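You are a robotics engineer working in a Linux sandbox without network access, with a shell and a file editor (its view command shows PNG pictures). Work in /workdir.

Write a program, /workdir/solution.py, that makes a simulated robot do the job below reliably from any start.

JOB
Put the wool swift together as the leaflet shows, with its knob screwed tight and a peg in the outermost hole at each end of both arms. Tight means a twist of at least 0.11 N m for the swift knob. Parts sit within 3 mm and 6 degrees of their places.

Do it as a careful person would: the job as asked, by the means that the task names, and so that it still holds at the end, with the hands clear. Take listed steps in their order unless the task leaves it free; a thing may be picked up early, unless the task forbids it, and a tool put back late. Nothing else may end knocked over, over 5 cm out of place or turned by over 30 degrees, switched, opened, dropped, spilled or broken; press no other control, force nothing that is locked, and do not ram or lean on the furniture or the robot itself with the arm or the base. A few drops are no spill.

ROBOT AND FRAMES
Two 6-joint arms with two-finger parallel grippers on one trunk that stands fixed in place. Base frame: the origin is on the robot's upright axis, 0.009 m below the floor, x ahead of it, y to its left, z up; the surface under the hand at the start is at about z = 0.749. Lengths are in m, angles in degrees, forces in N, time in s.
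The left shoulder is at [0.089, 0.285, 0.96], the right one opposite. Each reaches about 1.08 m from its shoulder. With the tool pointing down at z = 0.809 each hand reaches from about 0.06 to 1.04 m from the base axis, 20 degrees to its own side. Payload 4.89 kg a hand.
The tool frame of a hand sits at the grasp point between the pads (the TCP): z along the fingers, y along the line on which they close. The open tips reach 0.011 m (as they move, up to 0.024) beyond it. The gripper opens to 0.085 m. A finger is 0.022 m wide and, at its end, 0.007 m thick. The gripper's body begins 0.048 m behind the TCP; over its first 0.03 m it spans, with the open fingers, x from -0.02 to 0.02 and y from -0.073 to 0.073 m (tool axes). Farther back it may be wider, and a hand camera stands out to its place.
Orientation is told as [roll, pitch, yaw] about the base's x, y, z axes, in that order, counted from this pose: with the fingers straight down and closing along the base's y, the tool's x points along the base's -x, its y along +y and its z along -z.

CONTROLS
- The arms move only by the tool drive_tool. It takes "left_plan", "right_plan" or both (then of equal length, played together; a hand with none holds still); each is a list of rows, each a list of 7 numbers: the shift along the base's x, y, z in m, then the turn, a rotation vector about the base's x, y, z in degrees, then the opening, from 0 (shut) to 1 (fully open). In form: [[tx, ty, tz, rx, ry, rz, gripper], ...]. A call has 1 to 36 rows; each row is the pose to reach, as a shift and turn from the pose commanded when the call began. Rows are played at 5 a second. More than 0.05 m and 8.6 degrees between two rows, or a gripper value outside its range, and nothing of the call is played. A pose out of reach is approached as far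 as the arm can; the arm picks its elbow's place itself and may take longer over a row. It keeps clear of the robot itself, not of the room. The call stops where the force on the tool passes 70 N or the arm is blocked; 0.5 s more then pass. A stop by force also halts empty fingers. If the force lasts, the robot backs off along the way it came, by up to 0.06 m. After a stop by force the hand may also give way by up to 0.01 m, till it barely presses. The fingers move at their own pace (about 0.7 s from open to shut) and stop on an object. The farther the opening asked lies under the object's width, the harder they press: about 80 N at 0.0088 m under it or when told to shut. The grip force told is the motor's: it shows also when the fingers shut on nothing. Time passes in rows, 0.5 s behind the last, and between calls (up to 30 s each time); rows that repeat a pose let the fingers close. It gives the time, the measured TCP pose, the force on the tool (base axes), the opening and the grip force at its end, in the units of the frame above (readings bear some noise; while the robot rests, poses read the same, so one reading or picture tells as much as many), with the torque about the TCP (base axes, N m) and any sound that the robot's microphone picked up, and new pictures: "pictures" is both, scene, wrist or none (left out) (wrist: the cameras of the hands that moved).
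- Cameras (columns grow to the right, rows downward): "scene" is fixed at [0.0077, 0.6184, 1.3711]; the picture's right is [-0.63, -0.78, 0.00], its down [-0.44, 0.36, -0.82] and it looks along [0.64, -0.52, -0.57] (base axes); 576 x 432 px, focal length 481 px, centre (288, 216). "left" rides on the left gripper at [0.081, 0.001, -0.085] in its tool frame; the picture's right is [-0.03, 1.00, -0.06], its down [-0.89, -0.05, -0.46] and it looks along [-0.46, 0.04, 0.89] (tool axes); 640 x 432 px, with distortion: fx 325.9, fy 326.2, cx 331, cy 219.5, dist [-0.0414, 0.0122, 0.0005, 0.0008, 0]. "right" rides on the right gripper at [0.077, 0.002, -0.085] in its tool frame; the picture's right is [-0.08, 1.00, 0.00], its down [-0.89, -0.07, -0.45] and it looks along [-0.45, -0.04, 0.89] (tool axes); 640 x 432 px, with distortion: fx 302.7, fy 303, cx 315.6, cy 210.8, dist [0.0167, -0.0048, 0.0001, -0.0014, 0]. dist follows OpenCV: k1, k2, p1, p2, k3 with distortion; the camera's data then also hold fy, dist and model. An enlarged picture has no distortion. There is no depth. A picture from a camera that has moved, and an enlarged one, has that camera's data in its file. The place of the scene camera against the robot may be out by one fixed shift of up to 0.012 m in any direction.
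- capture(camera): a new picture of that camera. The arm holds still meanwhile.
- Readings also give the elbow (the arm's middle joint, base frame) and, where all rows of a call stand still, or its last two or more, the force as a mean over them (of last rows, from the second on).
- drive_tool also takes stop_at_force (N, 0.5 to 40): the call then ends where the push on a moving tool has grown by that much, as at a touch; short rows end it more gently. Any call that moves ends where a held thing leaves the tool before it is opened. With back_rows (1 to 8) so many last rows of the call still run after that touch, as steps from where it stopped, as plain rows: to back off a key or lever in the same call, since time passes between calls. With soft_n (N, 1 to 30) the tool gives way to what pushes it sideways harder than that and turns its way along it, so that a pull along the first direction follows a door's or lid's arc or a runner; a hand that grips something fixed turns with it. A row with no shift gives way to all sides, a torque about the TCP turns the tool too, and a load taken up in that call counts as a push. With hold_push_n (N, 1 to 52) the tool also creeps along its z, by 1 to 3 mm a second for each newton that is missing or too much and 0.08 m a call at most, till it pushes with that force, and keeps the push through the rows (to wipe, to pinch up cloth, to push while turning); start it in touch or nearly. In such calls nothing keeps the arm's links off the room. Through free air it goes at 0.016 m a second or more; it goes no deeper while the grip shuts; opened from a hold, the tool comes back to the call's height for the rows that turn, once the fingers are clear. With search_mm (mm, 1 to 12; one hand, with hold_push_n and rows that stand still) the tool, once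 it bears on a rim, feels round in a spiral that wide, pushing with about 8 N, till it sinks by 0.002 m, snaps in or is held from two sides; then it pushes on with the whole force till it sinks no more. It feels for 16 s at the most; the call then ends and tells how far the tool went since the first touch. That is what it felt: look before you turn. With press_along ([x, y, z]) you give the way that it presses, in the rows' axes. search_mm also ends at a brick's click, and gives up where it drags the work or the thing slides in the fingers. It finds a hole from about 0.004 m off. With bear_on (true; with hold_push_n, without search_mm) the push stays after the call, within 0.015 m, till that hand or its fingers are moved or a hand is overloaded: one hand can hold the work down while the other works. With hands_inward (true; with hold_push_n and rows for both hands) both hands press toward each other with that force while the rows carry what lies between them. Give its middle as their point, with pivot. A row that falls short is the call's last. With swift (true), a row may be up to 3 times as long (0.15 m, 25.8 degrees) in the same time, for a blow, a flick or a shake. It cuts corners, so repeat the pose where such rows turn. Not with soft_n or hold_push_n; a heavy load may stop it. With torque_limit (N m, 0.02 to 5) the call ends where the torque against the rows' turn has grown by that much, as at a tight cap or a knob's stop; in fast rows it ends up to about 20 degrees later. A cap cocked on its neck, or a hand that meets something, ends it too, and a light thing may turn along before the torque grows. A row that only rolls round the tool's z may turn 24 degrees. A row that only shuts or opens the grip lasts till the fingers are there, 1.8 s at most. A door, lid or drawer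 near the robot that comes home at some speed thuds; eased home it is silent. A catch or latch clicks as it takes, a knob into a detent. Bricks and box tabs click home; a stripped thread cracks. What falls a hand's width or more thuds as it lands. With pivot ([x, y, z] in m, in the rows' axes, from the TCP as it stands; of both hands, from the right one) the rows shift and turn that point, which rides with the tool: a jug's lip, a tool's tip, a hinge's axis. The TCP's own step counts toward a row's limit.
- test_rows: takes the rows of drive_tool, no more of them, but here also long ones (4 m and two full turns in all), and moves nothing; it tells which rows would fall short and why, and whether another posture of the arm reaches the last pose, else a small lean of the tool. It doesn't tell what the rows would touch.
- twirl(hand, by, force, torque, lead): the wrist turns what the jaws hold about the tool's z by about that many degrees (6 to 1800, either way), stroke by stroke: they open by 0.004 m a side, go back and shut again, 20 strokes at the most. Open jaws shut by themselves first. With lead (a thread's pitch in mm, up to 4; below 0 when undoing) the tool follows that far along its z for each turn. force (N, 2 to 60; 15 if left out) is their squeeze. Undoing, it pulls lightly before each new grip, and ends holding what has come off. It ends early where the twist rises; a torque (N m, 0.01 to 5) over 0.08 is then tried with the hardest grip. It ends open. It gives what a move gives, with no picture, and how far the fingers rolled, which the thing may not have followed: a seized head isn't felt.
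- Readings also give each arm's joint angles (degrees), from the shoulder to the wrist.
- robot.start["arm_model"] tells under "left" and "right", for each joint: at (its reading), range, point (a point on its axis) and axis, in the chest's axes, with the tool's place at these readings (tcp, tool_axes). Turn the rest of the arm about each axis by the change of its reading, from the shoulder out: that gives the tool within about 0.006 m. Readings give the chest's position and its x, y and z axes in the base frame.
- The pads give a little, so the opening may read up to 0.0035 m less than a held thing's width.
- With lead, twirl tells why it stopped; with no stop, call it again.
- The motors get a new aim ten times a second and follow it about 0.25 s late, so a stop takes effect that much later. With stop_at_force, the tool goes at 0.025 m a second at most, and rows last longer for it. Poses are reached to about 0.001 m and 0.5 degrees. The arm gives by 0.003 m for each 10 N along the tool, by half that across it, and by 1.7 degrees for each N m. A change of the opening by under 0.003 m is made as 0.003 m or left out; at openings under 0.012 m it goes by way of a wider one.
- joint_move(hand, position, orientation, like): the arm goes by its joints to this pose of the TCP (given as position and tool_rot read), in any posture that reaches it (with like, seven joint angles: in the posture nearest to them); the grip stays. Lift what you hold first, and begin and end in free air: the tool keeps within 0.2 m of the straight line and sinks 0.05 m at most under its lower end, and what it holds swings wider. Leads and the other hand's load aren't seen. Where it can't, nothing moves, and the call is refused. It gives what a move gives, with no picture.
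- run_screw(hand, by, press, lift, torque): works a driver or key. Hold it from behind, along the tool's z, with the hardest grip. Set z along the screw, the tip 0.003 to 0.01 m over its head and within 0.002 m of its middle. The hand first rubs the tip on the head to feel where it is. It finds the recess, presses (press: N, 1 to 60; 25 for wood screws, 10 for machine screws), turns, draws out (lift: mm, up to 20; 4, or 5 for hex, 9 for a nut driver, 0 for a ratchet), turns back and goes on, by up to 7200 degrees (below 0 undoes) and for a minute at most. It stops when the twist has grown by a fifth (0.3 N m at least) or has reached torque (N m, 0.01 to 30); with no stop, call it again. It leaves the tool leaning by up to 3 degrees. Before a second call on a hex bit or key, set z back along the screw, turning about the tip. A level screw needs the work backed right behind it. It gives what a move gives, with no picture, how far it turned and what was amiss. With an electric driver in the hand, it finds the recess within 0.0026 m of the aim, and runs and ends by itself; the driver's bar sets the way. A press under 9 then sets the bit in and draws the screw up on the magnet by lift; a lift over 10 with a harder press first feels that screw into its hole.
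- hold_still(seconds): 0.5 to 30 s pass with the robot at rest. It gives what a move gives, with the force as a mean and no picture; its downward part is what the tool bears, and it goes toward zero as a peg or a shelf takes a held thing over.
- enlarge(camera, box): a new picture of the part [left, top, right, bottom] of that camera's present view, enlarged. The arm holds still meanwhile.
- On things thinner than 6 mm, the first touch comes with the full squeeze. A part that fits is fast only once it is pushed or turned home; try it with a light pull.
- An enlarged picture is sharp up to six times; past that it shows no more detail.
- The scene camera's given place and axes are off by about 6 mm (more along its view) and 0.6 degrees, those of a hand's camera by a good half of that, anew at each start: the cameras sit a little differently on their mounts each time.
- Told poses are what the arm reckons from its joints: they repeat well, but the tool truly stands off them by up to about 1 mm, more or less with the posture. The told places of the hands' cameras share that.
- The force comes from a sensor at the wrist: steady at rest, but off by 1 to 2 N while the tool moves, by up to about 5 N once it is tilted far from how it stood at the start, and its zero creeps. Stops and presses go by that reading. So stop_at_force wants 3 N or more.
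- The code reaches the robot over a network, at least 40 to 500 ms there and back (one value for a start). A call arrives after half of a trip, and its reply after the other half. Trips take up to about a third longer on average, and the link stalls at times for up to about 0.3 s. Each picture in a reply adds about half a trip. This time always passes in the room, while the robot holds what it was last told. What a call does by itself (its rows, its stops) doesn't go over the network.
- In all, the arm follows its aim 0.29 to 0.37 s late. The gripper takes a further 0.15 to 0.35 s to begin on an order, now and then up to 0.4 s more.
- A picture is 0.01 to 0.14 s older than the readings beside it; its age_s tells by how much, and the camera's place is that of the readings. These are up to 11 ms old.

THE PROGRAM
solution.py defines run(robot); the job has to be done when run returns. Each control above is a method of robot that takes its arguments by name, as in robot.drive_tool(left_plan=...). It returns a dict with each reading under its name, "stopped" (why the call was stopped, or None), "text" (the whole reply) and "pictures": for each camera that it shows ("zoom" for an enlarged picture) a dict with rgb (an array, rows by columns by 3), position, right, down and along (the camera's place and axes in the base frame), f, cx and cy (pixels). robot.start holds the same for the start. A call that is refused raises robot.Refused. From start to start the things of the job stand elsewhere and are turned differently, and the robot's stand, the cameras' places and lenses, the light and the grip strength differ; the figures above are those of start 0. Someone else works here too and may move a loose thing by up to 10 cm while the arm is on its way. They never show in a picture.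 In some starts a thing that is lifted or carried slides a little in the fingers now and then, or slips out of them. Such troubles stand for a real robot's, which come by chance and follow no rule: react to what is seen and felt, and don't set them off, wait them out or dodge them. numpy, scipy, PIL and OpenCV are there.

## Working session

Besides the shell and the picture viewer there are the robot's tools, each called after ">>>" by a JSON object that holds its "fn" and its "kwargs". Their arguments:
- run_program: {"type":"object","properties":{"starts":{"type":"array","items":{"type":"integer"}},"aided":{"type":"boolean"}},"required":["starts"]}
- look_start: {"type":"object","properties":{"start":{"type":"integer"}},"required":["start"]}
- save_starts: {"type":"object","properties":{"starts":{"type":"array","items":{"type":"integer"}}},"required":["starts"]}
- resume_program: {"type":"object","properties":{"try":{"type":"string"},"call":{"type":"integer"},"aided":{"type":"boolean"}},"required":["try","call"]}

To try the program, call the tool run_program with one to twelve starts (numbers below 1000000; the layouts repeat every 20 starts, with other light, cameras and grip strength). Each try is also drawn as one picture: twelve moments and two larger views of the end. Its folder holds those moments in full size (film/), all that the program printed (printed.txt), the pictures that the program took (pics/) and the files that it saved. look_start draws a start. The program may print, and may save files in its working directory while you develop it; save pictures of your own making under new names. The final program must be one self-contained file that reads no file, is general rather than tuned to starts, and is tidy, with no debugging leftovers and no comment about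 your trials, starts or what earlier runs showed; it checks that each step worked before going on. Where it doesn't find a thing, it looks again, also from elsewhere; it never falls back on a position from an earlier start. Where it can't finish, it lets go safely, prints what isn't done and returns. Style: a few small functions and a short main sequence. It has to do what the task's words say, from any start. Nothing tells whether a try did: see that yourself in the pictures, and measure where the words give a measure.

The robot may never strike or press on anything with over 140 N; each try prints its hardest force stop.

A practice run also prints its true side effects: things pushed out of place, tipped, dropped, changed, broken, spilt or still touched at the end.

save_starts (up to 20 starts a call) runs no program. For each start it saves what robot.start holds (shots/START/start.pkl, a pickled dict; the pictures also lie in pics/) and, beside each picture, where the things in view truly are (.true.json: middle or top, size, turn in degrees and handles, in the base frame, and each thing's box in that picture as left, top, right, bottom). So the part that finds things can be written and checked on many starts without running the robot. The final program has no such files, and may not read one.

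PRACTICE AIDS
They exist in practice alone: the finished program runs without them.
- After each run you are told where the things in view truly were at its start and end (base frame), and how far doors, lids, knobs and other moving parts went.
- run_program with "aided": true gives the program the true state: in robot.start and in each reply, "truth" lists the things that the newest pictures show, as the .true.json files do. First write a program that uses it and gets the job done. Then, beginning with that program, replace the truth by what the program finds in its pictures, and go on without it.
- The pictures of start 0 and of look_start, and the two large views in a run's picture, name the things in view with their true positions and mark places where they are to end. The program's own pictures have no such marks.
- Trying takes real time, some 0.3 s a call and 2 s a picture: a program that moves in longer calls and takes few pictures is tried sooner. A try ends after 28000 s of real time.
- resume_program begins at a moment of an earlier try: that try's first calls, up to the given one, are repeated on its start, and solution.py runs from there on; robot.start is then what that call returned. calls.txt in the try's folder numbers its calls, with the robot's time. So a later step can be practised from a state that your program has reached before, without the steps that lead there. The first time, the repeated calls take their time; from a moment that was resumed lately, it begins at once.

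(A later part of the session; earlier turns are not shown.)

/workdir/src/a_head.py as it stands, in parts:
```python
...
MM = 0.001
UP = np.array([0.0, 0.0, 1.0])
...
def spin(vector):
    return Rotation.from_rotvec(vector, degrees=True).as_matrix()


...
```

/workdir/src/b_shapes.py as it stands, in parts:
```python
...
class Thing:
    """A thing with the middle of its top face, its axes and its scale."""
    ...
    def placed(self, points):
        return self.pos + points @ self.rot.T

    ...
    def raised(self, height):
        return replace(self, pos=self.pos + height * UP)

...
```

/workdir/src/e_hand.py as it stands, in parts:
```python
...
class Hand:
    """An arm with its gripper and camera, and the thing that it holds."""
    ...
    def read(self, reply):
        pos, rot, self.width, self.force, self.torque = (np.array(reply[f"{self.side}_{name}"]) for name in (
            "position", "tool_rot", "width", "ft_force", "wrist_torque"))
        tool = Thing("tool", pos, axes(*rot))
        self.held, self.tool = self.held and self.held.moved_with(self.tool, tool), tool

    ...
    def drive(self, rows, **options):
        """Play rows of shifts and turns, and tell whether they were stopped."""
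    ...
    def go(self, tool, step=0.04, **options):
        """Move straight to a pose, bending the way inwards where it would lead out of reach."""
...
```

View /workdir/work/o.png

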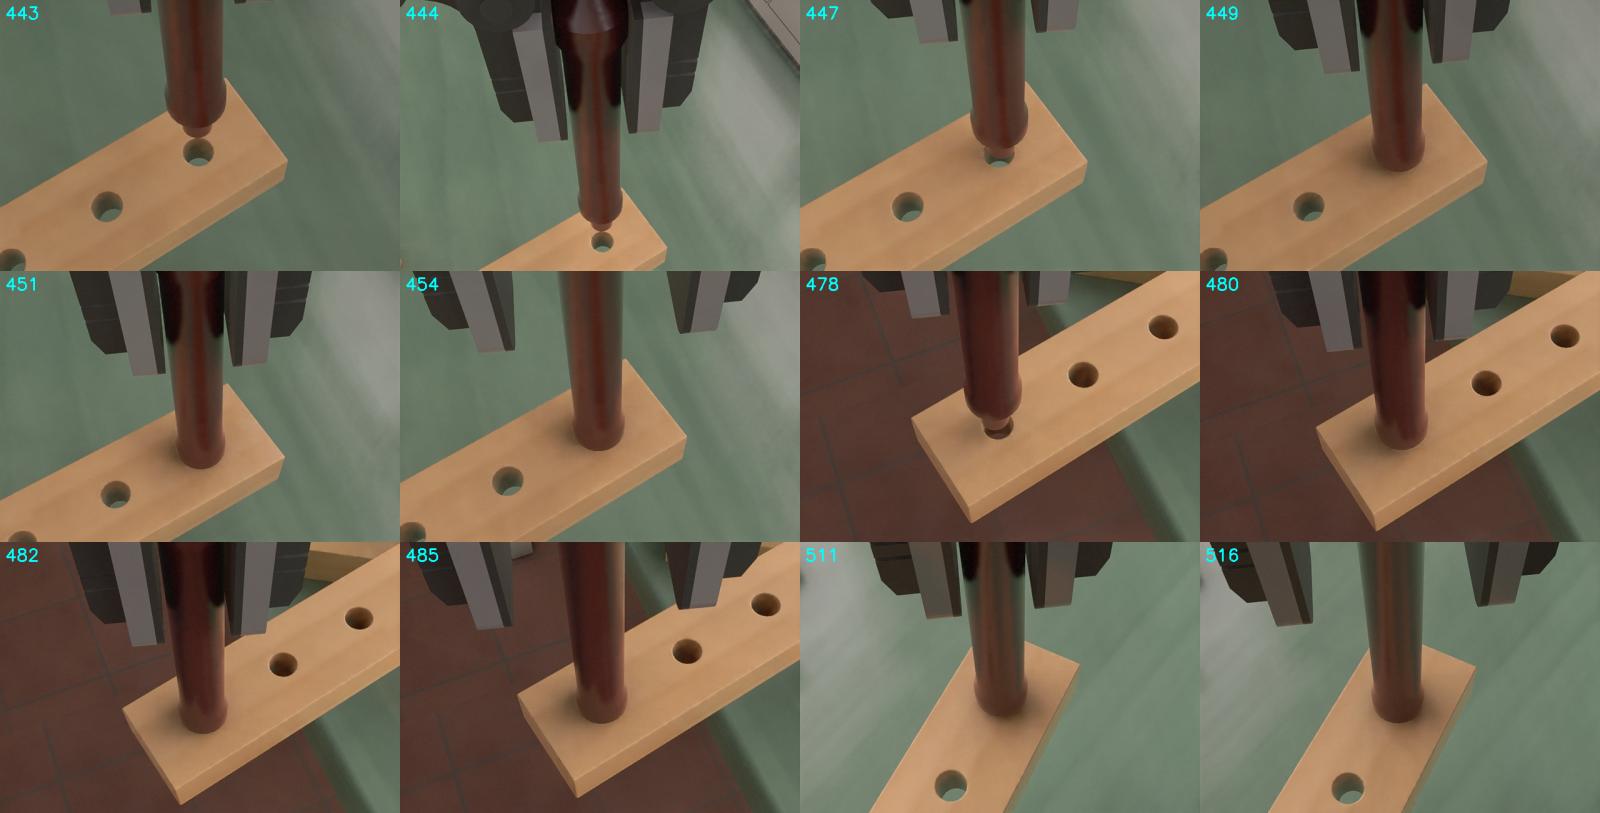

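```bash
cd /workdir && sed -n '424,430p' runs/018_start8/calls.txt | cut -c1-200; grep -n "set_peg 1" -A75 runs/018_start17/log.txt | grep -v "FIT\|washer\|knob\|spacer" | tail -32 | cut -c1-160; cat > solution.py <<'E'
import numpy as np
def run(robot):
    def show(r):
        print("%.1f"%r["time_s"], r["right_position"], r["right_ft_force"], [(t["centre"], t["yaw"], t["tilt"]) for t in r["truth"] if t["name"] in ("swift peg",) and t["centre"][1]>-0.2], [t["foot_top_z"] for t in r["truth"] if t["name"]=="swift arm"][:1], r.get("sound"))
    r = robot.capture(camera="scene"); print([t["name"] for t in r["truth"]])
    show(robot.hold_still(seconds=1))
    for i in range(12):
        show(robot.drive_tool(right_plan=[[0,0,-0.0015,0,0,0,0]]))
E
```

```text
424 880.0 s enlarge
425 881.7 s drive_tool
426 883.1 s drive_tool
427 883.2 s enlarge
428 886.4 s drive_tool
429 886.5 s enlarge
430 889.6 s drive_tool
579-      TRUTH swift peg [0.461, -0.166, 0.864] -118.0 0 [0.806, 0.921]
580-      TRUTH swift peg [0.856, -0.205, 0.874] 69.0 4 [0.816, 0.932]
581- 427  942.8 r n=12 [ 0.4605 -0.1659  0.9095] [-0.9, 0.5, -39.6] w16.7 F [-1.6  0.4  0.2] Tz -0.02 {'stop_at_force': 3.5} 
583-      TRUTH swift spindle foot [0.661, -0.185, 0.788] -50.0 0 [0.74, 0.837]
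585-      TRUTH swift arm [0.661, -0.185, 0.811] -5.0 4 [0.789, 0.833]
586-      TRUTH swift arm [0.661, -0.185, 0.811] -95.0 176 [0.799, 0.822]
589-      TRUTH swift peg [0.461, -0.167, 0.849] -118.0 1 [0.792, 0.907]
590-      TRUTH swift peg [0.881, -0.056, 0.748] 151.0 89 [0.735, 0.761]
592- 429  946.5 r n=12 [ 0.4598 -0.1672  0.8949] [-0.6, 0.0, -39.5] w16.7 F [-0.9  0.9  0.7] Tz 0.01 {'stop_at_force': 3.5} stopped in row 12 (right hand): the 
593-      TRUTH swift arm [0.661, -0.185, 0.811] -95.0 176 [0.799, 0.823]
595-      TRUTH swift arm [0.661, -0.185, 0.81] -5.0 0 [0.802, 0.819]
596-      TRUTH swift arm [0.661, -0.185, 0.81] -95.0 180 [0.802, 0.819]
598-      TRUTH swift peg [0.461, -0.167, 0.861] -118.0 0 [0.803, 0.918]
599- 431  948.7 r n=5 [ 0.4603 -0.1669  0.9064] [-0.7, 0.5, -39.5] w16.7 F [-1.   0.7 -1. ] Tz -0.04  
600-      TRUTH swift arm [0.661, -0.185, 0.81] -5.0 0 [0.801, 0.819]
601-      TRUTH swift peg [0.461, -0.167, 0.86] -118.0 0 [0.802, 0.917]
602- 432  950.7 r n=4 [ 0.4603 -0.1669  0.9064] [-0.7, 0.5, -39.5] w33.1 F [-1.   0.7 -0.6] Tz -0.04  
603-== set_peg 2 call 433
604-== locate peg call 433
605- 434  953.1 r n=6 [ 0.4599 -0.167   1.0304] [-0.7, 0.5, -39.5] w33.1 F [-0.3  0.7 -0.8] Tz -0.04  
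606- 435  956.3 r n=12 [ 0.4202 -0.6     1.0798] [-0.5, 0.0, -0.1] w33.1 F [ 0.5  1.8 -0.4] Tz -0.03  
607- 436  961.5 l n=22 [ 0.7747 -0.0986  0.9622] [0.0, 0.2, -39.8] w50.2 F [0.3 0.1 0.5] Tz 0.0  
608- 438  963.5 l n=4 [ 0.8331 -0.0078  0.963 ] [0.0, -0.4, -39.3] w50.2 F [ 0.6  0.3 -0.2] Tz 0.01  
610-== fetch peg peg call 439
611- 440  965.8 l n=4 [0.8118 0.0037 1.0295] [0.1, -0.4, -39.3] w50.2 F [ 0.7 -0.4 -0.4] Tz 0.0  
612- 441  970.4 l n=19 [0.4202 0.5998 1.0803] [-0.1, 0.1, -0.3] w50.2 F [-0.3 -1.  -0.5] Tz 0.01  
613- 442  975.1 r n=19 [ 0.7989 -0.0451  0.9615] [0.2, 0.0, -39.7] w33.1 F [-0.5  0.6  0.5] Tz -0.03  
614- 443  978.8 r n=14 [ 0.799  -0.0452  0.9013] [0.3, 0.0, -39.7] w33.1 F [-0.1  1.2  0.1] Tz -0.01 {'stop_at_force': 5} 
616- 445  982.3 r n=11 [ 0.7992 -0.0452  0.8517] [-0.2, -0.1, -39.7] w33.1 F [-0.1  0.4  0.2] Tz 0.0 {'stop_at_force': 5} 
617- 446  984.5 r n=4 [ 0.7991 -0.0452  0.8519] [-0.2, -0.1, -39.2] w17.1 F [-0.4  1.   0.1] Tz -0.01  
619-      TRUTH swift peg [0.8, -0.045, 0.995] -37.0 0 [0.938, 1.053]
620- 448  987.7 r n=9 [ 0.7991 -0.0452  1.0419] [-0.2, -0.1, -39.2] w17.1 F [ 0.1  0.9 -0.8] Tz -0.03  
```

>>> {"fn": "resume_program", "kwargs": {"try": "018_start8", "call": 426, "aided": true}}

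```text
start 8: the program ran to its end; ended at 897 s after 14 calls; force stops 0; side effects: sw peg1 is still touched; picture: runs/019_start8/film.png
truly, at the start (base frame, m): 
truly, at the end (base frame, m): swift spindle foot middle [0.62, -0.096, 0.783], turned -38.0 degrees; swift cross foot middle [0.62, -0.096, 0.749], turned -128.0 degrees; swift spacer middle [0.62, -0.096, 0.775], turned 61.0 degrees; swift arm middle [0.619, -0.096, 0.803], turned -173.0 degrees; swift arm middle [0.619, -0.096, 0.803], turned -83.0 degrees; swift washer middle [0.619, -0.096, 0.813], turned -42.0 degrees; swift washer middle [0.62, -0.096, 0.793], turned 121.0 degrees; swift peg middle [0.8, -0.073, 0.848], turned -137.0 degrees; swift peg middle [0.439, -0.118, 0.849], turned 151.0 degrees; swift peg middle [0.803, -0.237, 0.799], turned 8.0 degrees; swift peg middle [0.808, -0.284, 0.799], turned -161.0 degrees; swift knob middle [0.62, -0.096, 0.828], turned -104.0 degrees; swift peg block middle [0.8, -0.213, 0.75], turned -84.0 degrees
['swift spindle foot', 'swift cross foot', 'swift spacer', 'swift arm', 'swift arm', 'swift washer', 'swift washer', 'swift peg', 'swift peg', 'swift peg', 'swift peg', 'swift knob', 'swift peg block']
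884.9 [0.4389, -0.1187, 0.9072] [0.3, 0.3, 0.2] [([0.8, -0.073, 0.848], -137.0, 0), ([0.439, -0.118, 0.868], 151.0, 0)] [[0.795, 0.811]] None
885.8 [0.4393, -0.1186, 0.905] [0.9, -0.1, 0.0] [([0.8, -0.073, 0.848], -137.0, 0), ([0.439, -0.118, 0.865], 151.0, 0)] [[0.795, 0.811]] None
886.8 [0.439, -0.1186, 0.9037] [0.3, 0.1, 0.4] [([0.8, -0.073, 0.848], -137.0, 0), ([0.439, -0.118, 0.864], 151.0, 0)] [[0.795, 0.811]] None
887.8 [0.4392, -0.1187, 0.9021] [-0.1, 0.0, -0.1] [([0.8, -0.073, 0.848], -137.0, 0), ([0.439, -0.118, 0.863], 151.0, 0)] [[0.795, 0.811]] None
888.8 [0.4393, -0.1185, 0.901] [0.5, 0.0, 0.4] [([0.8, -0.073, 0.849], -137.0, 0), ([0.439, -0.118, 0.862], 151.0, 0)] [[0.795, 0.811]] None
889.7 [0.4392, -0.1185, 0.8991] [0.5, -0.1, 0.3] [([0.8, -0.073, 0.848], -137.0, 0), ([0.439, -0.118, 0.86], 151.0, 0)] [[0.795, 0.811]] None
890.7 [0.4396, -0.1186, 0.898] [0.0, 0.0, -0.1] [([0.8, -0.073, 0.849], -137.0, 0), ([0.439, -0.118, 0.859], 151.0, 0)] [[0.796, 0.811]] None
891.7 [0.4395, -0.1187, 0.8961] [0.5, -0.2, 0.3] [([0.8, -0.073, 0.849], -137.0, 0), ([0.439, -0.118, 0.856], 151.0, 0)] [[0.796, 0.811]] None
892.6 [0.4393, -0.1184, 0.8952] [0.2, -0.1, -0.1] [([0.8, -0.073, 0.848], -137.0, 0), ([0.439, -0.118, 0.855], 151.0, 0)] [[0.795, 0.811]] None
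893.6 [0.4396, -0.1185, 0.8932] [0.4, 0.0, -0.6] [([0.8, -0.073, 0.848], -137.0, 0), ([0.439, -0.118, 0.854], 151.0, 0)] [[0.795, 0.811]] None
894.6 [0.4394, -0.1186, 0.8921] [0.2, 0.0, -0.3] [([0.8, -0.073, 0.848], -137.0, 0), ([0.439, -0.118, 0.852], 151.0, 0)] [[0.795, 0.811]] None
895.6 [0.4394, -0.1184, 0.8901] [0.4, 0.2, -0.2] [([0.8, -0.073, 0.848], -137.0, 0), ([0.439, -0.118, 0.85], 151.0, 0)] [[0.795, 0.811]] None
896.5 [0.4394, -0.1185, 0.8888] [0.0, 0.7, -0.3] [([0.8, -0.073, 0.848], -137.0, 0), ([0.439, -0.118, 0.849], 151.0, 0)] [[0.795, 0.811]] None
```

```bash
cd /workdir && cat src/[a-e]_*.py > solution.py && cat >> solution.py <<'E'
def run(robot):
    np.set_printoptions(precision=1, suppress=True, linewidth=200)
    from types import SimpleNamespace
    h = Hand.__new__(Hand); h.robot, h.side, h.held, h.opening, h.sign = robot, "right", None, 0, -1
    h.shoulder = np.array([0.05, -0.42, 0.96]); h.read(robot.hold_still(seconds=0.5))
    rng = np.random.default_rng(1); lever = np.array([0, 0, -0.095])
    for trial in range(12):
        gain = (0.4, 0.7, 1.0)[trial % 3]
        goal = Thing("tool", np.array([(0.45, -0.1, 1.02), (0.8, -0.1, 1.02), (0.6, -0.4, 1.02), (0.6, 0.1, 1.02)][trial // 3]), spin(rng.uniform(-60, 60) * UP))
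        h.go(goal.raised(0.04)); h.go(goal.raised(0.02), 0.005)
        out = []
        for z in (12, 8, 5, 3, 1.5, 0, -1.5, -3):
            err = goal.raised(z * MM).placed(lever) - h.tool.placed(lever)
            h.drive([[*(err * (gain, gain, 1)), 0, 0, 0]])
            e = (goal.placed(lever) - h.tool.placed(lever))[:2] * 1000; out.append("%4.1f,%4.1f" % tuple(e))
        print(gain, " | ".join(out), "tilt %.1f" % h.tool.tilt)
E
```

```text
(no output)
```

>>> {"fn": "resume_program", "kwargs": {"try": "018_start8", "call": 426, "aided": true}}

```text
start 8: the program ran to its end; ended at 1032 s after 121 calls; force stops 0; side effects: sw peg1 is still touched; picture: runs/020_start8/film.png
truly, at the start (base frame, m): 
truly, at the end (base frame, m): swift spindle foot middle [0.62, -0.096, 0.783], turned -38.0 degrees; swift cross foot middle [0.62, -0.096, 0.749], turned -128.0 degrees; swift spacer middle [0.62, -0.096, 0.775], turned 61.0 degrees; swift arm middle [0.619, -0.096, 0.803], turned -173.0 degrees; swift arm middle [0.619, -0.096, 0.803], turned -83.0 degrees; swift washer middle [0.619, -0.096, 0.813], turned -42.0 degrees; swift peg middle [0.8, -0.073, 0.848], turned -137.0 degrees; swift peg middle [0.601, 0.1, 0.977], turned 83.0 degrees; swift peg middle [0.803, -0.237, 0.799], turned 8.0 degrees; swift peg middle [0.808, -0.284, 0.799], turned -161.0 degrees; swift knob middle [0.62, -0.096, 0.828], turned -104.0 degrees; washer rest middle [0.699, 0.369, 0.749], turned -140.0 degrees
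0.4 -0.4, 0.4 | -0.4, 0.2 | -0.9,-0.7 | -0.3, 0.2 | -0.1, 0.1 | -0.2,-0.0 | -0.5,-0.0 |  0.8,-0.4 tilt 0.4
0.7  0.3, 1.3 |  0.6,-0.1 | -0.5, 0.0 |  0.6,-0.2 | -0.2,-0.1 | -0.3,-0.2 | -0.4, 0.1 |  0.6,-0.4 tilt 0.1
1.0  0.3,-0.2 |  0.2,-0.3 | -0.5, 0.1 |  0.3,-0.1 | -0.6,-0.0 |  0.3,-0.3 |  0.7, 0.5 | -0.7,-0.0 tilt 0.1
0.4 -0.0,-0.1 | -0.3,-0.3 | -0.4,-0.5 | -0.2, 0.1 |  0.2, 0.6 |  0.1, 0.6 | -0.2,-0.3 | -0.3,-0.3 tilt 0.2
0.7  0.4, 0.2 | -0.6, 0.5 |  0.1,-0.6 |  0.1, 0.3 | -0.2,-0.7 |  0.3, 0.3 | -0.4, 0.6 | -0.8,-0.4 tilt 0.1
1.0 -0.1,-0.3 | -0.2,-0.2 | -0.4,-0.3 |  0.2, 0.8 | -0.3,-0.2 |  0.5,-0.5 | -0.4, 0.1 |  0.4,-0.3 tilt 0.1
0.4 -0.1,-0.2 | -0.3,-0.4 | -0.3,-0.3 |  0.2, 0.5 | -0.2,-0.3 | -0.0,-0.2 | -0.0, 0.1 | -0.0,-0.2 tilt 0.2
0.7 -0.1, 0.0 | -0.2, 0.1 | -0.2,-0.1 | -0.2, 0.0 | -0.3,-0.2 |  0.0,-0.2 |  0.1, 0.7 |  0.1,-0.3 tilt 0.2
1.0  0.3, 0.2 |  0.3,-0.0 | -0.7, 0.5 | -0.2,-1.0 |  0.4, 0.9 |  0.1,-0.4 |  0.2,-0.2 | -0.7, 0.1 tilt 0.1
0.4 -0.4, 0.2 |  0.9,-0.3 | -0.1, 0.1 | -0.2, 0.1 | -0.1, 0.2 | -0.2, 0.2 |  0.8,-0.4 | -0.1, 0.3 tilt 0.1
0.7 -0.4,-0.3 | -0.4,-0.2 |  1.0, 0.4 | -0.5,-0.5 | -0.4,-0.2 |  0.9, 0.3 | -0.6,-0.1 | -0.5,-0.1 tilt 0.2
1.0  0.2,-0.5 | -0.8,-0.1 |  0.7, 0.4 | -0.3,-0.0 | -0.1,-0.0 | -0.3,-0.1 |  0.7,-0.2 | -0.3, 0.2 tilt 0.3
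```

```bash
cd /workdir && for s in 2 4 8 17; do echo START$s; grep -v TRUTH runs/018_start$s/log.txt | awk '/== thread_on/{p=1} /== add_part|== screw/{p=0} p' | grep "FIT\|stopped" | cut -c1-128 | sed 's/{.*//' | awk '/FIT/{ $2=""; print } !/FIT/{print "   stop",$1,$5,$6,$7,$8}' | cut -c1-125; done | head -90; grep -v TRUTH runs/018_start4/log.txt | awk '/== screw/{p=1} /== set_peg/{p=0} p' | cut -c1-150 | (head -14; tail -14)
```

```text
START2
FIT  spindle n=2 q=0.68 [ 0.6811 -0.145 0.8468] d [-0.7 -0.3 1. ] r [0. 0. 0.] yaw -56.0 s 1.074
FIT  cross foot n=1 q=0.86 [ 0.6824 -0.1453 0.8816] d [ 0.6 -0.3 0.4] r [-0. 0.3 0. ] yaw 34.3 s 1.074
   stop 124 [ 0.7195 -0.1186 0.7751]
FIT  cross foot n=2 q=0.67 [ 0.6813 -0.1447 0.7688] d [-0. 0.4 -0.4] r [ 0. 0. -0.] yaw 34.3 s 1.074
FIT  spindle n=2 q=0.96 [ 0.6816 -0.1444 0.8468] d [-0.5 0.3 0. ] r [0. 0. 0.] yaw -56.0 s 1.074
FIT  spacer n=1 q=0.74 [ 0.6811 -0.1441 0.8955] d [-0.2 -0.3 0.1] r [-0. -0.1 -0. ] yaw -11.7 s 1.074
   stop 151 [ 0.6815 -0.1441 0.8703]
FIT  spacer n=1 q=0.74 [ 0.683 -0.1452 0.8958] d [-0.2 0.1 -0.1] r [-0. 0. -0.] yaw -11.1 s 1.074
   stop 157 [ 0.6822 -0.1433 0.8818]
FIT  spacer n=1 q=0.76 [ 0.6797 -0.1442 0.8957] d [-0. 0.3 0.1] r [ 0. -0. 0.] yaw -12.6 s 1.074
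   stop 163 [ 0.6799 -0.1442 0.8059]
FIT  spindle n=2 q=0.94 [ 0.681 -0.145 0.8458] d [ 1.2 0.4 -1. ] r [0. 0. 0.] yaw -56.0 s 1.074
FIT  washer n=1 q=0.78 [ 0.6808 -0.1449 0.8626] d [-0.1 -0.1 -0.1] r [-0. 0.1 -0. ] yaw -89.5 s 1.074
   stop 188 [ 0.681 -0.1463 0.8288]
FIT  spindle n=2 q=0.86 [ 0.6814 -0.1449 0.8462] d [0.3 0.7 0.4] r [0. 0. 0.] yaw -56.0 s 1.074
FIT  lower arm n=1 q=0.81 [ 0.6805 -0.1448 0.8759] d [-0.7 -0.1 -0. ] r [-0. -0.3 -0.1] yaw -10.8 s 1.074
   stop 211 [ 0.7283 -0.153 0.8374]
FIT  lower arm n=2 q=0.77 [ 0.6818 -0.1447 0.8273] d [-0.2 0. -1.7] r [0. 0. 0.] yaw -10.7 s 1.074
FIT  spindle n=2 q=0.93 [ 0.6815 -0.1452 0.846 ] d [ 0.1 -0.6 -0.2] r [0. 0. 0.] yaw -56.0 s 1.074
FIT  upper arm n=1 q=0.80 [ 0.6812 -0.1453 0.8751] d [ 0. 0. -0.] r [-0. -0.2 0. ] yaw -100.6 s 1.074
   stop 239 [ 0.6734 -0.1907 0.8375]
FIT  upper arm n=2 q=0.69 [ 0.6823 -0.1447 0.8273] d [-0.1 0.1 -0.5] r [0. 0. 0.] yaw -101.0 s 1.074
FIT  spindle n=2 q=0.94 [ 0.682 -0.1446 0.8456] d [-0.3 -0. -0.3] r [0. 0. 0.] yaw -56.0 s 1.074
FIT  washer n=1 q=0.84 [ 0.6825 -0.1444 0.8631] d [ 0.1 -0.4 -0. ] r [-0. 0.1 -0. ] yaw 48.9 s 1.074
   stop 267 [ 0.6817 -0.1441 0.8513]
FIT  spindle n=2 q=0.99 [ 0.6816 -0.1445 0.846 ] d [-0.3 -0.1 0.4] r [0. 0. 0.] yaw -56.0 s 1.074
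FIT  knob n=1 q=0.55 [ 0.6817 -0.1455 0.8815] d [-0.4 0.4 -0.2] r [0. 0.1 0. ] yaw 128.7 s 1.074
   stop 290 [ 0.6809 -0.1443 0.8716]
START4
FIT  spindle n=2 q=0.92 [0.5451 0.0002 0.8279] d [0.6 0.3 0.4] r [0. 0. 0.] yaw -39.6 s 1.016
FIT  cross foot n=1 q=0.76 [0.5452 0.0001 0.8607] d [0.1 0.2 0.3] r [ 0. 0.1 -0. ] yaw 50.5 s 1.016
   stop 163 [0.573 0.0346 0.7624] [0.1,
FIT  cross foot n=2 q=0.71 [ 0.5446 -0. 0.7553] d [-0.4 -0.6 -0. ] r [0. 0. 0.1] yaw 50.0 s 1.016
FIT  spindle n=2 q=0.90 [0.5447 0.0007 0.8284] d [0.2 0.2 0.6] r [0. 0. 0.] yaw -39.6 s 1.016
FIT  spacer n=1 q=0.87 [0.5442 0.0009 0.8755] d [-0.4 -0.2 0.5] r [0. 0.3 0. ] yaw -11.7 s 1.016
   stop 192 [0.5463 0.0004 0.7905] [0.2,
FIT  spindle n=2 q=0.92 [0.5451 0.0007 0.8283] d [ 0.3 0.5 -0.1] r [0. 0. 0.] yaw -39.6 s 1.016
FIT  washer n=1 q=0.78 [ 0.5455 -0.0002 0.8456] d [ 0.4 -0.1 0.2] r [ 0. -0.1 -0. ] yaw -14.0 s 1.016
   stop 215 [0.5455 0.0005 0.8128] [-0.1,
FIT  spindle n=2 q=0.91 [0.5449 0.0007 0.8287] d [-0.6 -0.2 0.4] r [0. 0. 0.] yaw -39.6 s 1.016
FIT  lower arm n=1 q=0.79 [0.5452 0.0007 0.8573] d [ 0.6 -0.1 0.1] r [ 0. -0.4 0. ] yaw 5.3 s 1.016
   stop 238 [0.5894 0.0051 0.8211] [0.0,
FIT  lower arm n=2 q=0.57 [0.5455 0.0009 0.8102] d [ 0. -0.1 -1.6] r [ 0. 0. -0.] yaw 5.3 s 1.016
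FIT  spindle n=2 q=0.75 [0.5451 0.0008 0.8289] d [-0.2 -0.4 0.2] r [0. 0. 0.] yaw -39.6 s 1.016
FIT  upper arm n=1 q=0.91 [0.5454 0.0012 0.8571] d [-0.1 0.4 0.2] r [ 0. -0.2 -0.1] yaw -84.5 s 1.016
   stop 266 [ 0.5493 -0.043 0.8219]
FIT  upper arm n=2 q=0.75 [0.5456 0.0011 0.8108] d [-0.4 0.3 -0.2] r [0. 0. 0.] yaw -84.5 s 1.016
FIT  spindle n=2 q=0.90 [0.545 0.0007 0.8285] d [-0.2 -0.3 -0.4] r [0. 0. 0.] yaw -39.6 s 1.016
FIT  washer n=1 q=0.86 [0.5451 0.0005 0.8456] d [ 0.3 -0.1 0.1] r [-0. 0.1 -0. ] yaw -60.4 s 1.016
   stop 294 [0.5453 0.0002 0.8343] [0.1,
FIT  spindle n=2 q=0.96 [0.5453 0.0004 0.8291] d [ 0.3 -0.1 0.6] r [ 0. 0. -0.] yaw -39.6 s 1.016
FIT  knob n=1 q=0.56 [ 0.5449 -0.0006 0.8637] d [-0.1 0. -0.2] r [ 0. -0.2 0. ] yaw 132.8 s 1.016
   stop 318 [0.5448 0.0005 0.8537] [-0.2,
START8
FIT  spindle n=2 q=0.93 [ 0.6169 -0.0967 0.8271] d [ 0.9 -0.1 1. ] r [0. 0. 0.] yaw -37.6 s 0.950
FIT  cross foot n=1 q=0.87 [ 0.6169 -0.0974 0.8579] d [ 0.2 0.3 -0.1] r [-0. 0.1 0. ] yaw -127.2 s 0.950
   stop 163 [ 0.5918 -0.1285 0.7676]
FIT  cross foot n=2 q=0.72 [ 0.6165 -0.0963 0.7585] d [-0.1 -0.4 -0.1] r [ 0. 0. -0.1] yaw -127.7 s 0.950
FIT  spindle n=2 q=0.99 [ 0.6166 -0.097 0.8266] d [ 0.1 -0.4 -0.5] r [0. 0. 0.] yaw -37.6 s 0.950
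FIT  spacer n=1 q=0.66 [ 0.6169 -0.0963 0.8706] d [0. 0.2 0.1] r [ 0. 0.5 -0. ] yaw -4.1 s 0.950
   stop 190 [ 0.6159 -0.0972 0.7951]
FIT  spindle n=2 q=0.97 [ 0.6169 -0.0963 0.8266] d [-0.4 0.7 0. ] r [0. 0. 0.] yaw -37.6 s 0.950
FIT  washer n=1 q=0.81 [ 0.6164 -0.0966 0.8436] d [-0.1 -0. -0.1] r [0. 0. 0.] yaw 18.0 s 0.950
   stop 214 [ 0.6178 -0.0962 0.8149]
FIT  spindle n=2 q=0.92 [ 0.617 -0.0963 0.8265] d [ 0. 0.1 -0.1] r [0. 0. 0.] yaw -37.6 s 0.950
FIT  lower arm n=1 q=0.84 [ 0.6176 -0.0965 0.8547] d [0.3 0.3 0. ] r [ 0. -0.8 -0.1] yaw 7.6 s 0.950
   stop 237 [ 0.658 -0.091 0.8224]
FIT  lower arm n=2 q=0.81 [ 0.6162 -0.0961 0.8101] d [-0.7 -0.1 -1.7] r [0. 0. 0.3] yaw 7.4 s 0.950
FIT  spindle n=2 q=0.81 [ 0.6168 -0.0966 0.8269] d [ 0.4 -0.7 0.4] r [0. 0. 0.] yaw -37.6 s 0.950
FIT  upper arm n=1 q=0.85 [ 0.617 -0.0971 0.8535] d [ 0.5 0.3 -0.4] r [0. 0.1 0. ] yaw -82.6 s 0.950
   stop 265 [ 0.6213 -0.137 0.8229]
FIT  upper arm n=2 q=0.74 [ 0.6162 -0.0959 0.8101] d [-0.5 -0.2 0. ] r [0. 0. 0.] yaw -82.5 s 0.950
FIT  spindle n=2 q=0.86 [ 0.6166 -0.0961 0.8269] d [-0.1 0.3 -0.1] r [ 0. 0. -0.] yaw -37.6 s 0.950
FIT  washer n=1 q=0.86 [ 0.6164 -0.0957 0.8442] d [-0.2 0.4 0.1] r [-0. -0.1 0. ] yaw 48.9 s 0.950
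   stop 292 [ 0.617 -0.0966 0.8344]
FIT  spindle n=2 q=0.93 [ 0.6169 -0.097 0.8269] d [ 0.6 -0. 0. ] r [0. 0. 0.] yaw -37.6 s 0.950
FIT  knob n=1 q=0.63 [ 0.6167 -0.0971 0.8603] d [ 0. -0.1 -0. ] r [-0. -0.4 -0. ] yaw -179.6 s 0.950
   stop 316 [ 0.6171 -0.0971 0.854
START17
FIT  spindle n=2 q=0.63 [ 0.6565 -0.1851 0.8371] d [-0.8 -0.7 1.5] r [0. 0. 0.] yaw -49.5 s 1.045
FIT  cross foot n=1 q=0.87 [ 0.6566 -0.1854 0.8703] d [ 0.1 -0.1 0.3] r [-0. 0.3 -0. ] yaw 40.7 s 1.045
   stop 137 [ 0.6909 -0.1564 0.7692]
FIT  cross foot n=2 q=0.72 [ 0.6563 -0.1855 0.7617] d [-0.4 0.5 -0.9] r [0. 0. 0.] yaw 40.7 s 1.045
FIT  spindle n=2 q=0.98 [ 0.6573 -0.1849 0.8368] d [-0.3 0.8 -0.3] r [0. 0. 0.] yaw -49.5 s 1.045
FIT  spacer n=1 q=0.68 [ 0.658 -0.1849 0.8842] d [ 0.3 0.2 -0.3] r [ 0. -0.1 -0. ] yaw -0.2 s 1.045
   stop 166 [ 0.6572 -0.1848 0.7988]
FIT  spindle n=2 q=0.97 [ 0.6572 -0.1852 0.8374] d [ 0.1 -0.3 0.6] r [0. 0. 0.] yaw -49.5 s 1.045
FIT  washer n=1 q=0.87 [ 0.6577 -0.1855 0.8551] d [0. 0.2 0.2] r [ 0. -0. 0.] yaw -63.1 s 1.045
   stop 190 [ 0.6581 -0.1855 0.8208]
== screw_down left call 318
 319  646.0 l n=36 [ 0.546  -0.      0.8527] [-0.1, -0.2, -24.1] w31.2 F [-4.9  3.3 20. ] Tz 0.03 {'hold_push_n': 20, 'torque_limit': 0.08} 
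 320  654.0 l n=36 [0.5451 0.0001 0.8523] [-0.1, -0.2, 178.5] w31.2 F [-4.5  3.1 20.2] Tz 0.02 {'hold_push_n': 20, 'torque_limit': 0.08} 
 321  655.9 l n=5 [0.5453 0.0003 0.8524] [0.0, -0.3, 178.5] w31.2 F [0.  0.5 2.3] Tz 0.02 {'hold_push_n': 2} 
 322  658.0 l n=4 [0.5453 0.0003 0.8515] [0.0, -0.3, 178.5] w48.0 F [ 0.3  0.1 -0.3] Tz 0.02  
 323  661.7 l n=14 [0.5454 0.0006 0.8517] [0.0, -0.3, 133.2] w48.0 F [ 0.3 -0.1 -0.9] Tz 0.01  
 324  663.0 l n=2 [0.5453 0.0003 0.8524] [0.0, -0.3, 132.9] w48.0 F [ 0.2  0.2 -0.7] Tz 0.01  
 325  665.3 l n=4 [0.5452 0.0003 0.8523] [-0.1, -0.2, 132.9] w31.2 F [-0.5  0.4 -0.5] Tz 0.01  
 326  673.4 l n=36 [ 0.5458 -0.0001  0.8517] [-0.1, -0.2, -24.5] w31.2 F [-1.9  1.4 19.3] Tz 0.03 {'hold_push_n': 20, 'torque_limit': 0.08} 
 327  681.6 l n=36 [ 0.5453 -0.0002  0.8514] [-0.2, -0.1, 177.8] w31.2 F [-4.4  3.4 20.2] Tz 0.02 {'hold_push_n': 20, 'torque_limit': 0.08} 
 328  683.5 l n=5 [ 0.5453 -0.0002  0.8514] [-0.2, -0.1, 177.7] w31.2 F [-0.2  0.2  2.5] Tz 0.02 {'hold_push_n': 2} 
 329  685.6 l n=4 [0.5452 0.     0.8503] [-0.2, -0.1, 177.7] w48.0 F [ 0.3 -0.1  0.2] Tz 0.02  
 330  689.3 l n=14 [0.5453 0.0004 0.8503] [-0.1, 0.0, 133.3] w48.0 F [ 0.4 -0.3 -0.3] Tz 0.01  
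 331  690.6 l n=2 [ 0.5448 -0.0007  0.8517] [-0.1, 0.0, 132.6] w48.0 F [ 0.1 -0.3 -0.5] Tz 0.0  
```

```bash
cd /workdir && for s in 2 4 8 17; do grep -v TRUTH runs/018_start$s/log.txt | grep -B1 -A7 "torque grew\|torque_limit.*stopped" | cut -c1-140 | head -9; grep "TRUTH swift spindle foot\|TRUTH swift arm" runs/018_start$s/log.txt | awk '/spindle/{print $5,$6,$8}' | uniq | tail -12 | tr '\n' ' '; echo; done; grep -v TRUTH runs/018_start4/log.txt | grep "== " | awk '{printf "%s ", $0}' | cut -c1-1500; grep -c . runs/018_start4/calls.txt
```

```text
 339  714.9 l n=4 [ 0.6813 -0.1443  0.8639] [-0.1, 0.3, 129.2] w32.8 F [ 0.6 -0.4  0.1] Tz -0.02  
 340  718.4 l n=36 [ 0.6819 -0.1442  0.8637] [-0.1, 0.2, 77.1] w32.8 F [0.2 0.  1.6] Tz -0.1 {'hold_push_n': 20, 'torque_limit': 0.08} stopp
 341  720.0 l n=4 [ 0.6819 -0.1442  0.8637] [-0.1, 0.3, 74.7] w32.8 F [-3.4  2.6 20. ] Tz 0.09 {'hold_push_n': 20} 
 342  721.7 l n=4 [ 0.6819 -0.1442  0.8637] [-0.1, 0.3, 71.8] w32.8 F [-3.1  2.5 20.4] Tz 0.08 {'hold_push_n': 20} 
 343  723.4 l n=4 [ 0.682  -0.1443  0.8637] [-0.1, 0.3, 68.7] w32.8 F [-3.4  2.3 19.8] Tz 0.1 {'hold_push_n': 20} 
 344  725.0 l n=4 [ 0.682  -0.1443  0.8637] [0.0, 0.3, 66.3] w32.8 F [-3.3  2.4 19.4] Tz 0.5 {'hold_push_n': 20} 
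 345  726.8 l n=5 [ 0.682  -0.1442  0.8637] [0.0, 0.3, 65.7] w32.8 F [0.  0.1 2. ] Tz 0.14 {'hold_push_n': 2} 
 346  728.9 l n=4 [ 0.6819 -0.1442  0.8628] [0.0, 0.3, 65.7] w50.0 F [-0.2 -0.2 -0.2] Tz -0.01  
== set_peg 0 call 346
[0.681, -0.145, 124.0 [0.682, -0.144, 124.0 [0.681, -0.144, 124.0 [0.682, -0.145, 124.0 [0.682, -0.145, 125.0 
 360  804.1 l n=4 [ 0.5456 -0.0009  0.8479] [0.0, 0.1, 132.2] w31.2 F [ 0.8  0.5 -0.9] Tz 0.02  
 361  811.0 l n=36 [ 0.5455 -0.0005  0.8473] [0.2, 0.0, 3.4] w31.2 F [0.2 0.5 1. ] Tz -0.04 {'hold_push_n': 20, 'torque_limit': 0.08} stoppe
 362  812.7 l n=4 [ 0.5457 -0.0007  0.8473] [0.2, 0.0, 0.7] w31.2 F [-4.4  3.4 20.3] Tz 0.11 {'hold_push_n': 20} 
 363  814.4 l n=4 [ 0.5457 -0.0007  0.8473] [0.2, 0.0, -2.4] w31.2 F [-4.6  3.3 20. ] Tz 0.12 {'hold_push_n': 20} 
 364  816.0 l n=4 [ 0.5457 -0.0007  0.8473] [0.2, 0.0, -5.2] w31.2 F [-4.   3.1 19.9] Tz 0.11 {'hold_push_n': 20} 
 365  817.7 l n=4 [ 0.5458 -0.0007  0.8473] [0.2, 0.0, -7.6] w31.2 F [-4.2  3.2 20. ] Tz 0.5 {'hold_push_n': 20} 
 366  819.6 l n=5 [ 0.5458 -0.0007  0.8473] [0.2, 0.0, -8.1] w31.2 F [-0.3  0.6  2.3] Tz 0.21 {'hold_push_n': 2} 
 367  821.7 l n=4 [ 0.5457 -0.0006  0.8464] [0.2, 0.0, -8.6] w48.0 F [ 0.3 -0.1 -0.8] Tz 0.03  
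== set_peg 0 call 367
[0.545, 0.0, -40.0 [0.545, 0.001, -40.0 [0.546, 0.0, -40.0 [0.546, -0.001, -40.0 [0.546, -0.001, -39.0 
 365  780.6 r n=4 [ 0.6203 -0.0966  0.8461] [-0.2, -0.1, 179.7] w29.3 F [ 0.4  0.3 -0.6] Tz -0.02  
 366  791.8 r n=36 [ 0.6202 -0.0964  0.8456] [-0.2, -0.2, 25.6] w29.3 F [ 0.1 -0.5  0.6] Tz -0.11 {'hold_push_n': 20, 'torque_limit': 0.08} 
 367  793.4 r n=4 [ 0.6205 -0.0963  0.8456] [-0.3, -0.2, 22.9] w29.3 F [-4.9 -2.  20.4] Tz 0.09 {'hold_push_n': 20} 
 368  795.0 r n=4 [ 0.6205 -0.0963  0.8456] [-0.3, -0.2, 20.1] w29.3 F [-4.2 -1.9 20. ] Tz 0.1 {'hold_push_n': 20} 
 369  796.5 r n=4 [ 0.6205 -0.0964  0.8455] [-0.3, -0.2, 17.1] w29.3 F [-4.5 -1.9 20. ] Tz 0.13 {'hold_push_n': 20} 
 370  798.1 r n=4 [ 0.6205 -0.0963  0.8455] [-0.2, -0.3, 14.0] w29.3 F [-4.1 -2.5 19.9] Tz 0.12 {'hold_push_n': 20} 
 371  799.7 r n=4 [ 0.6205 -0.0963  0.8455] [-0.2, -0.3, 11.0] w29.3 F [-4.8 -2.2 20.6] Tz 0.14 {'hold_push_n': 20} 
 372  801.3 r n=4 [ 0.6207 -0.0961  0.8455] [-0.2, -0.3, 8.3] w29.3 F [-4.2 -2.  19.8] Tz 0.33 {'hold_push_n': 20} 
 373  803.0 r n=5 [ 0.6208 -0.096   0.8455] [-0.2, -0.3, 7.9] w29.3 F [-0.5  0.   2.5] Tz 0.07 {'hold_push_n': 2} 
[0.616, -0.097, -38.0 [0.617, -0.097, -38.0 [0.618, -0.097, -38.0 [0.618, -0.096, -38.0 [0.619, -0.096, -38.0 [0.619, -0.097, -38.0 [0.619, -0.096, -37.0 [0.62, -0.096, -37.0 [0.62, -0.096, -38.0 [0.62, -0.095, -38.0 
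 364  835.6 r n=4 [ 0.6585 -0.1855  0.8565] [0.1, 0.1, 170.6] w31.9 F [-0.5  0.8 -0.6] Tz -0.04  
 365  844.3 r n=36 [ 0.6589 -0.1854  0.856 ] [-0.1, 0.1, 30.9] w31.9 F [-1.2  0.1  1.3] Tz -0.11 {'hold_push_n': 20, 'torque_limit': 0.08} s
 366  845.9 r n=4 [ 0.6589 -0.1853  0.856 ] [-0.1, 0.1, 28.0] w31.9 F [-5.4 -0.5 19.7] Tz 0.07 {'hold_push_n': 20} 
 367  847.6 r n=4 [ 0.659  -0.1856  0.8559] [-0.1, 0.1, 25.0] w31.9 F [-4.9 -1.  19.8] Tz 0.1 {'hold_push_n': 20} 
 368  849.3 r n=4 [ 0.6591 -0.1856  0.8559] [-0.1, 0.1, 22.1] w31.9 F [-5.4 -1.6 19.9] Tz 0.1 {'hold_push_n': 20} 
 369  850.9 r n=4 [ 0.6591 -0.1856  0.8559] [-0.1, 0.1, 19.2] w31.9 F [-5.  -1.4 19.5] Tz 0.11 {'hold_push_n': 20} 
 370  852.6 r n=4 [ 0.6591 -0.1856  0.8559] [-0.1, 0.0, 16.1] w31.9 F [-5.6 -1.  21.7] Tz 0.12 {'hold_push_n': 20} 
 371  854.2 r n=4 [ 0.6596 -0.1851  0.8561] [0.0, 0.0, 13.4] w31.9 F [-4.1 -0.8 19.6] Tz 0.32 {'hold_push_n': 20} 
 372  856.0 r n=5 [ 0.6596 -0.1854  0.8561] [0.0, 0.0, 12.9] w31.9 F [-0.6  0.9  2.3] Tz 0.1 {'hold_push_n': 2} 
[0.658, -0.185, -49.0 [0.657, -0.185, -49.0 [0.659, -0.185, -49.0 [0.658, -0.186, -49.0 [0.659, -0.186, -49.0 [0.66, -0.185, -51.0 [0.661, -0.185, -50.0 
== survey call 0 == locate lower arm call 64 == locate spindle foot call 72 == fetch knob knob call 90 == set_down left knob call 98 == fetch upper arm upper arm call 109 == set_down left upper arm call 115 == fetch spindle foot spindle foot call 121 == set_down left spindle foot call 128 == add_part cross foot call 139 == locate cross foot call 139 == fetch cross foot cross foot call 145 == thread_on right call 152 == add_part spacer call 169 == locate spacer call 169 == fetch spacer spacer call 175 == thread_on left call 181 == add_part washer call 193 == locate washer call 193 == fetch washer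 washer call 198 == thread_on left call 204 == add_part lower arm call 216 == locate lower arm call 216 == fetch lower arm lower arm call 221 == thread_on left call 227 == add_part upper arm call 244 == locate upper arm call 244 == fetch upper arm upper arm call 248 == thread_on left call 255 == add_part washer call 272 == locate washer call 272 == fetch washer washer call 277 == thread_on left call 283 == add_part knob call 295 == locate knob call 295 == fetch knob knob call 300 == thread_on left call 306 == screw_down left call 318 == set_peg 0 call 367 == locate peg call 367 == fetch peg peg call 373 == set_peg 1 call 398 == locate peg call 398 == fetch peg peg call 403 == set_peg 2 call 428 == locate peg call 428 == fetch peg peg call 433 == set_peg 3 call 458 == locate peg call 458 == fetch peg peg call 463 
490
```

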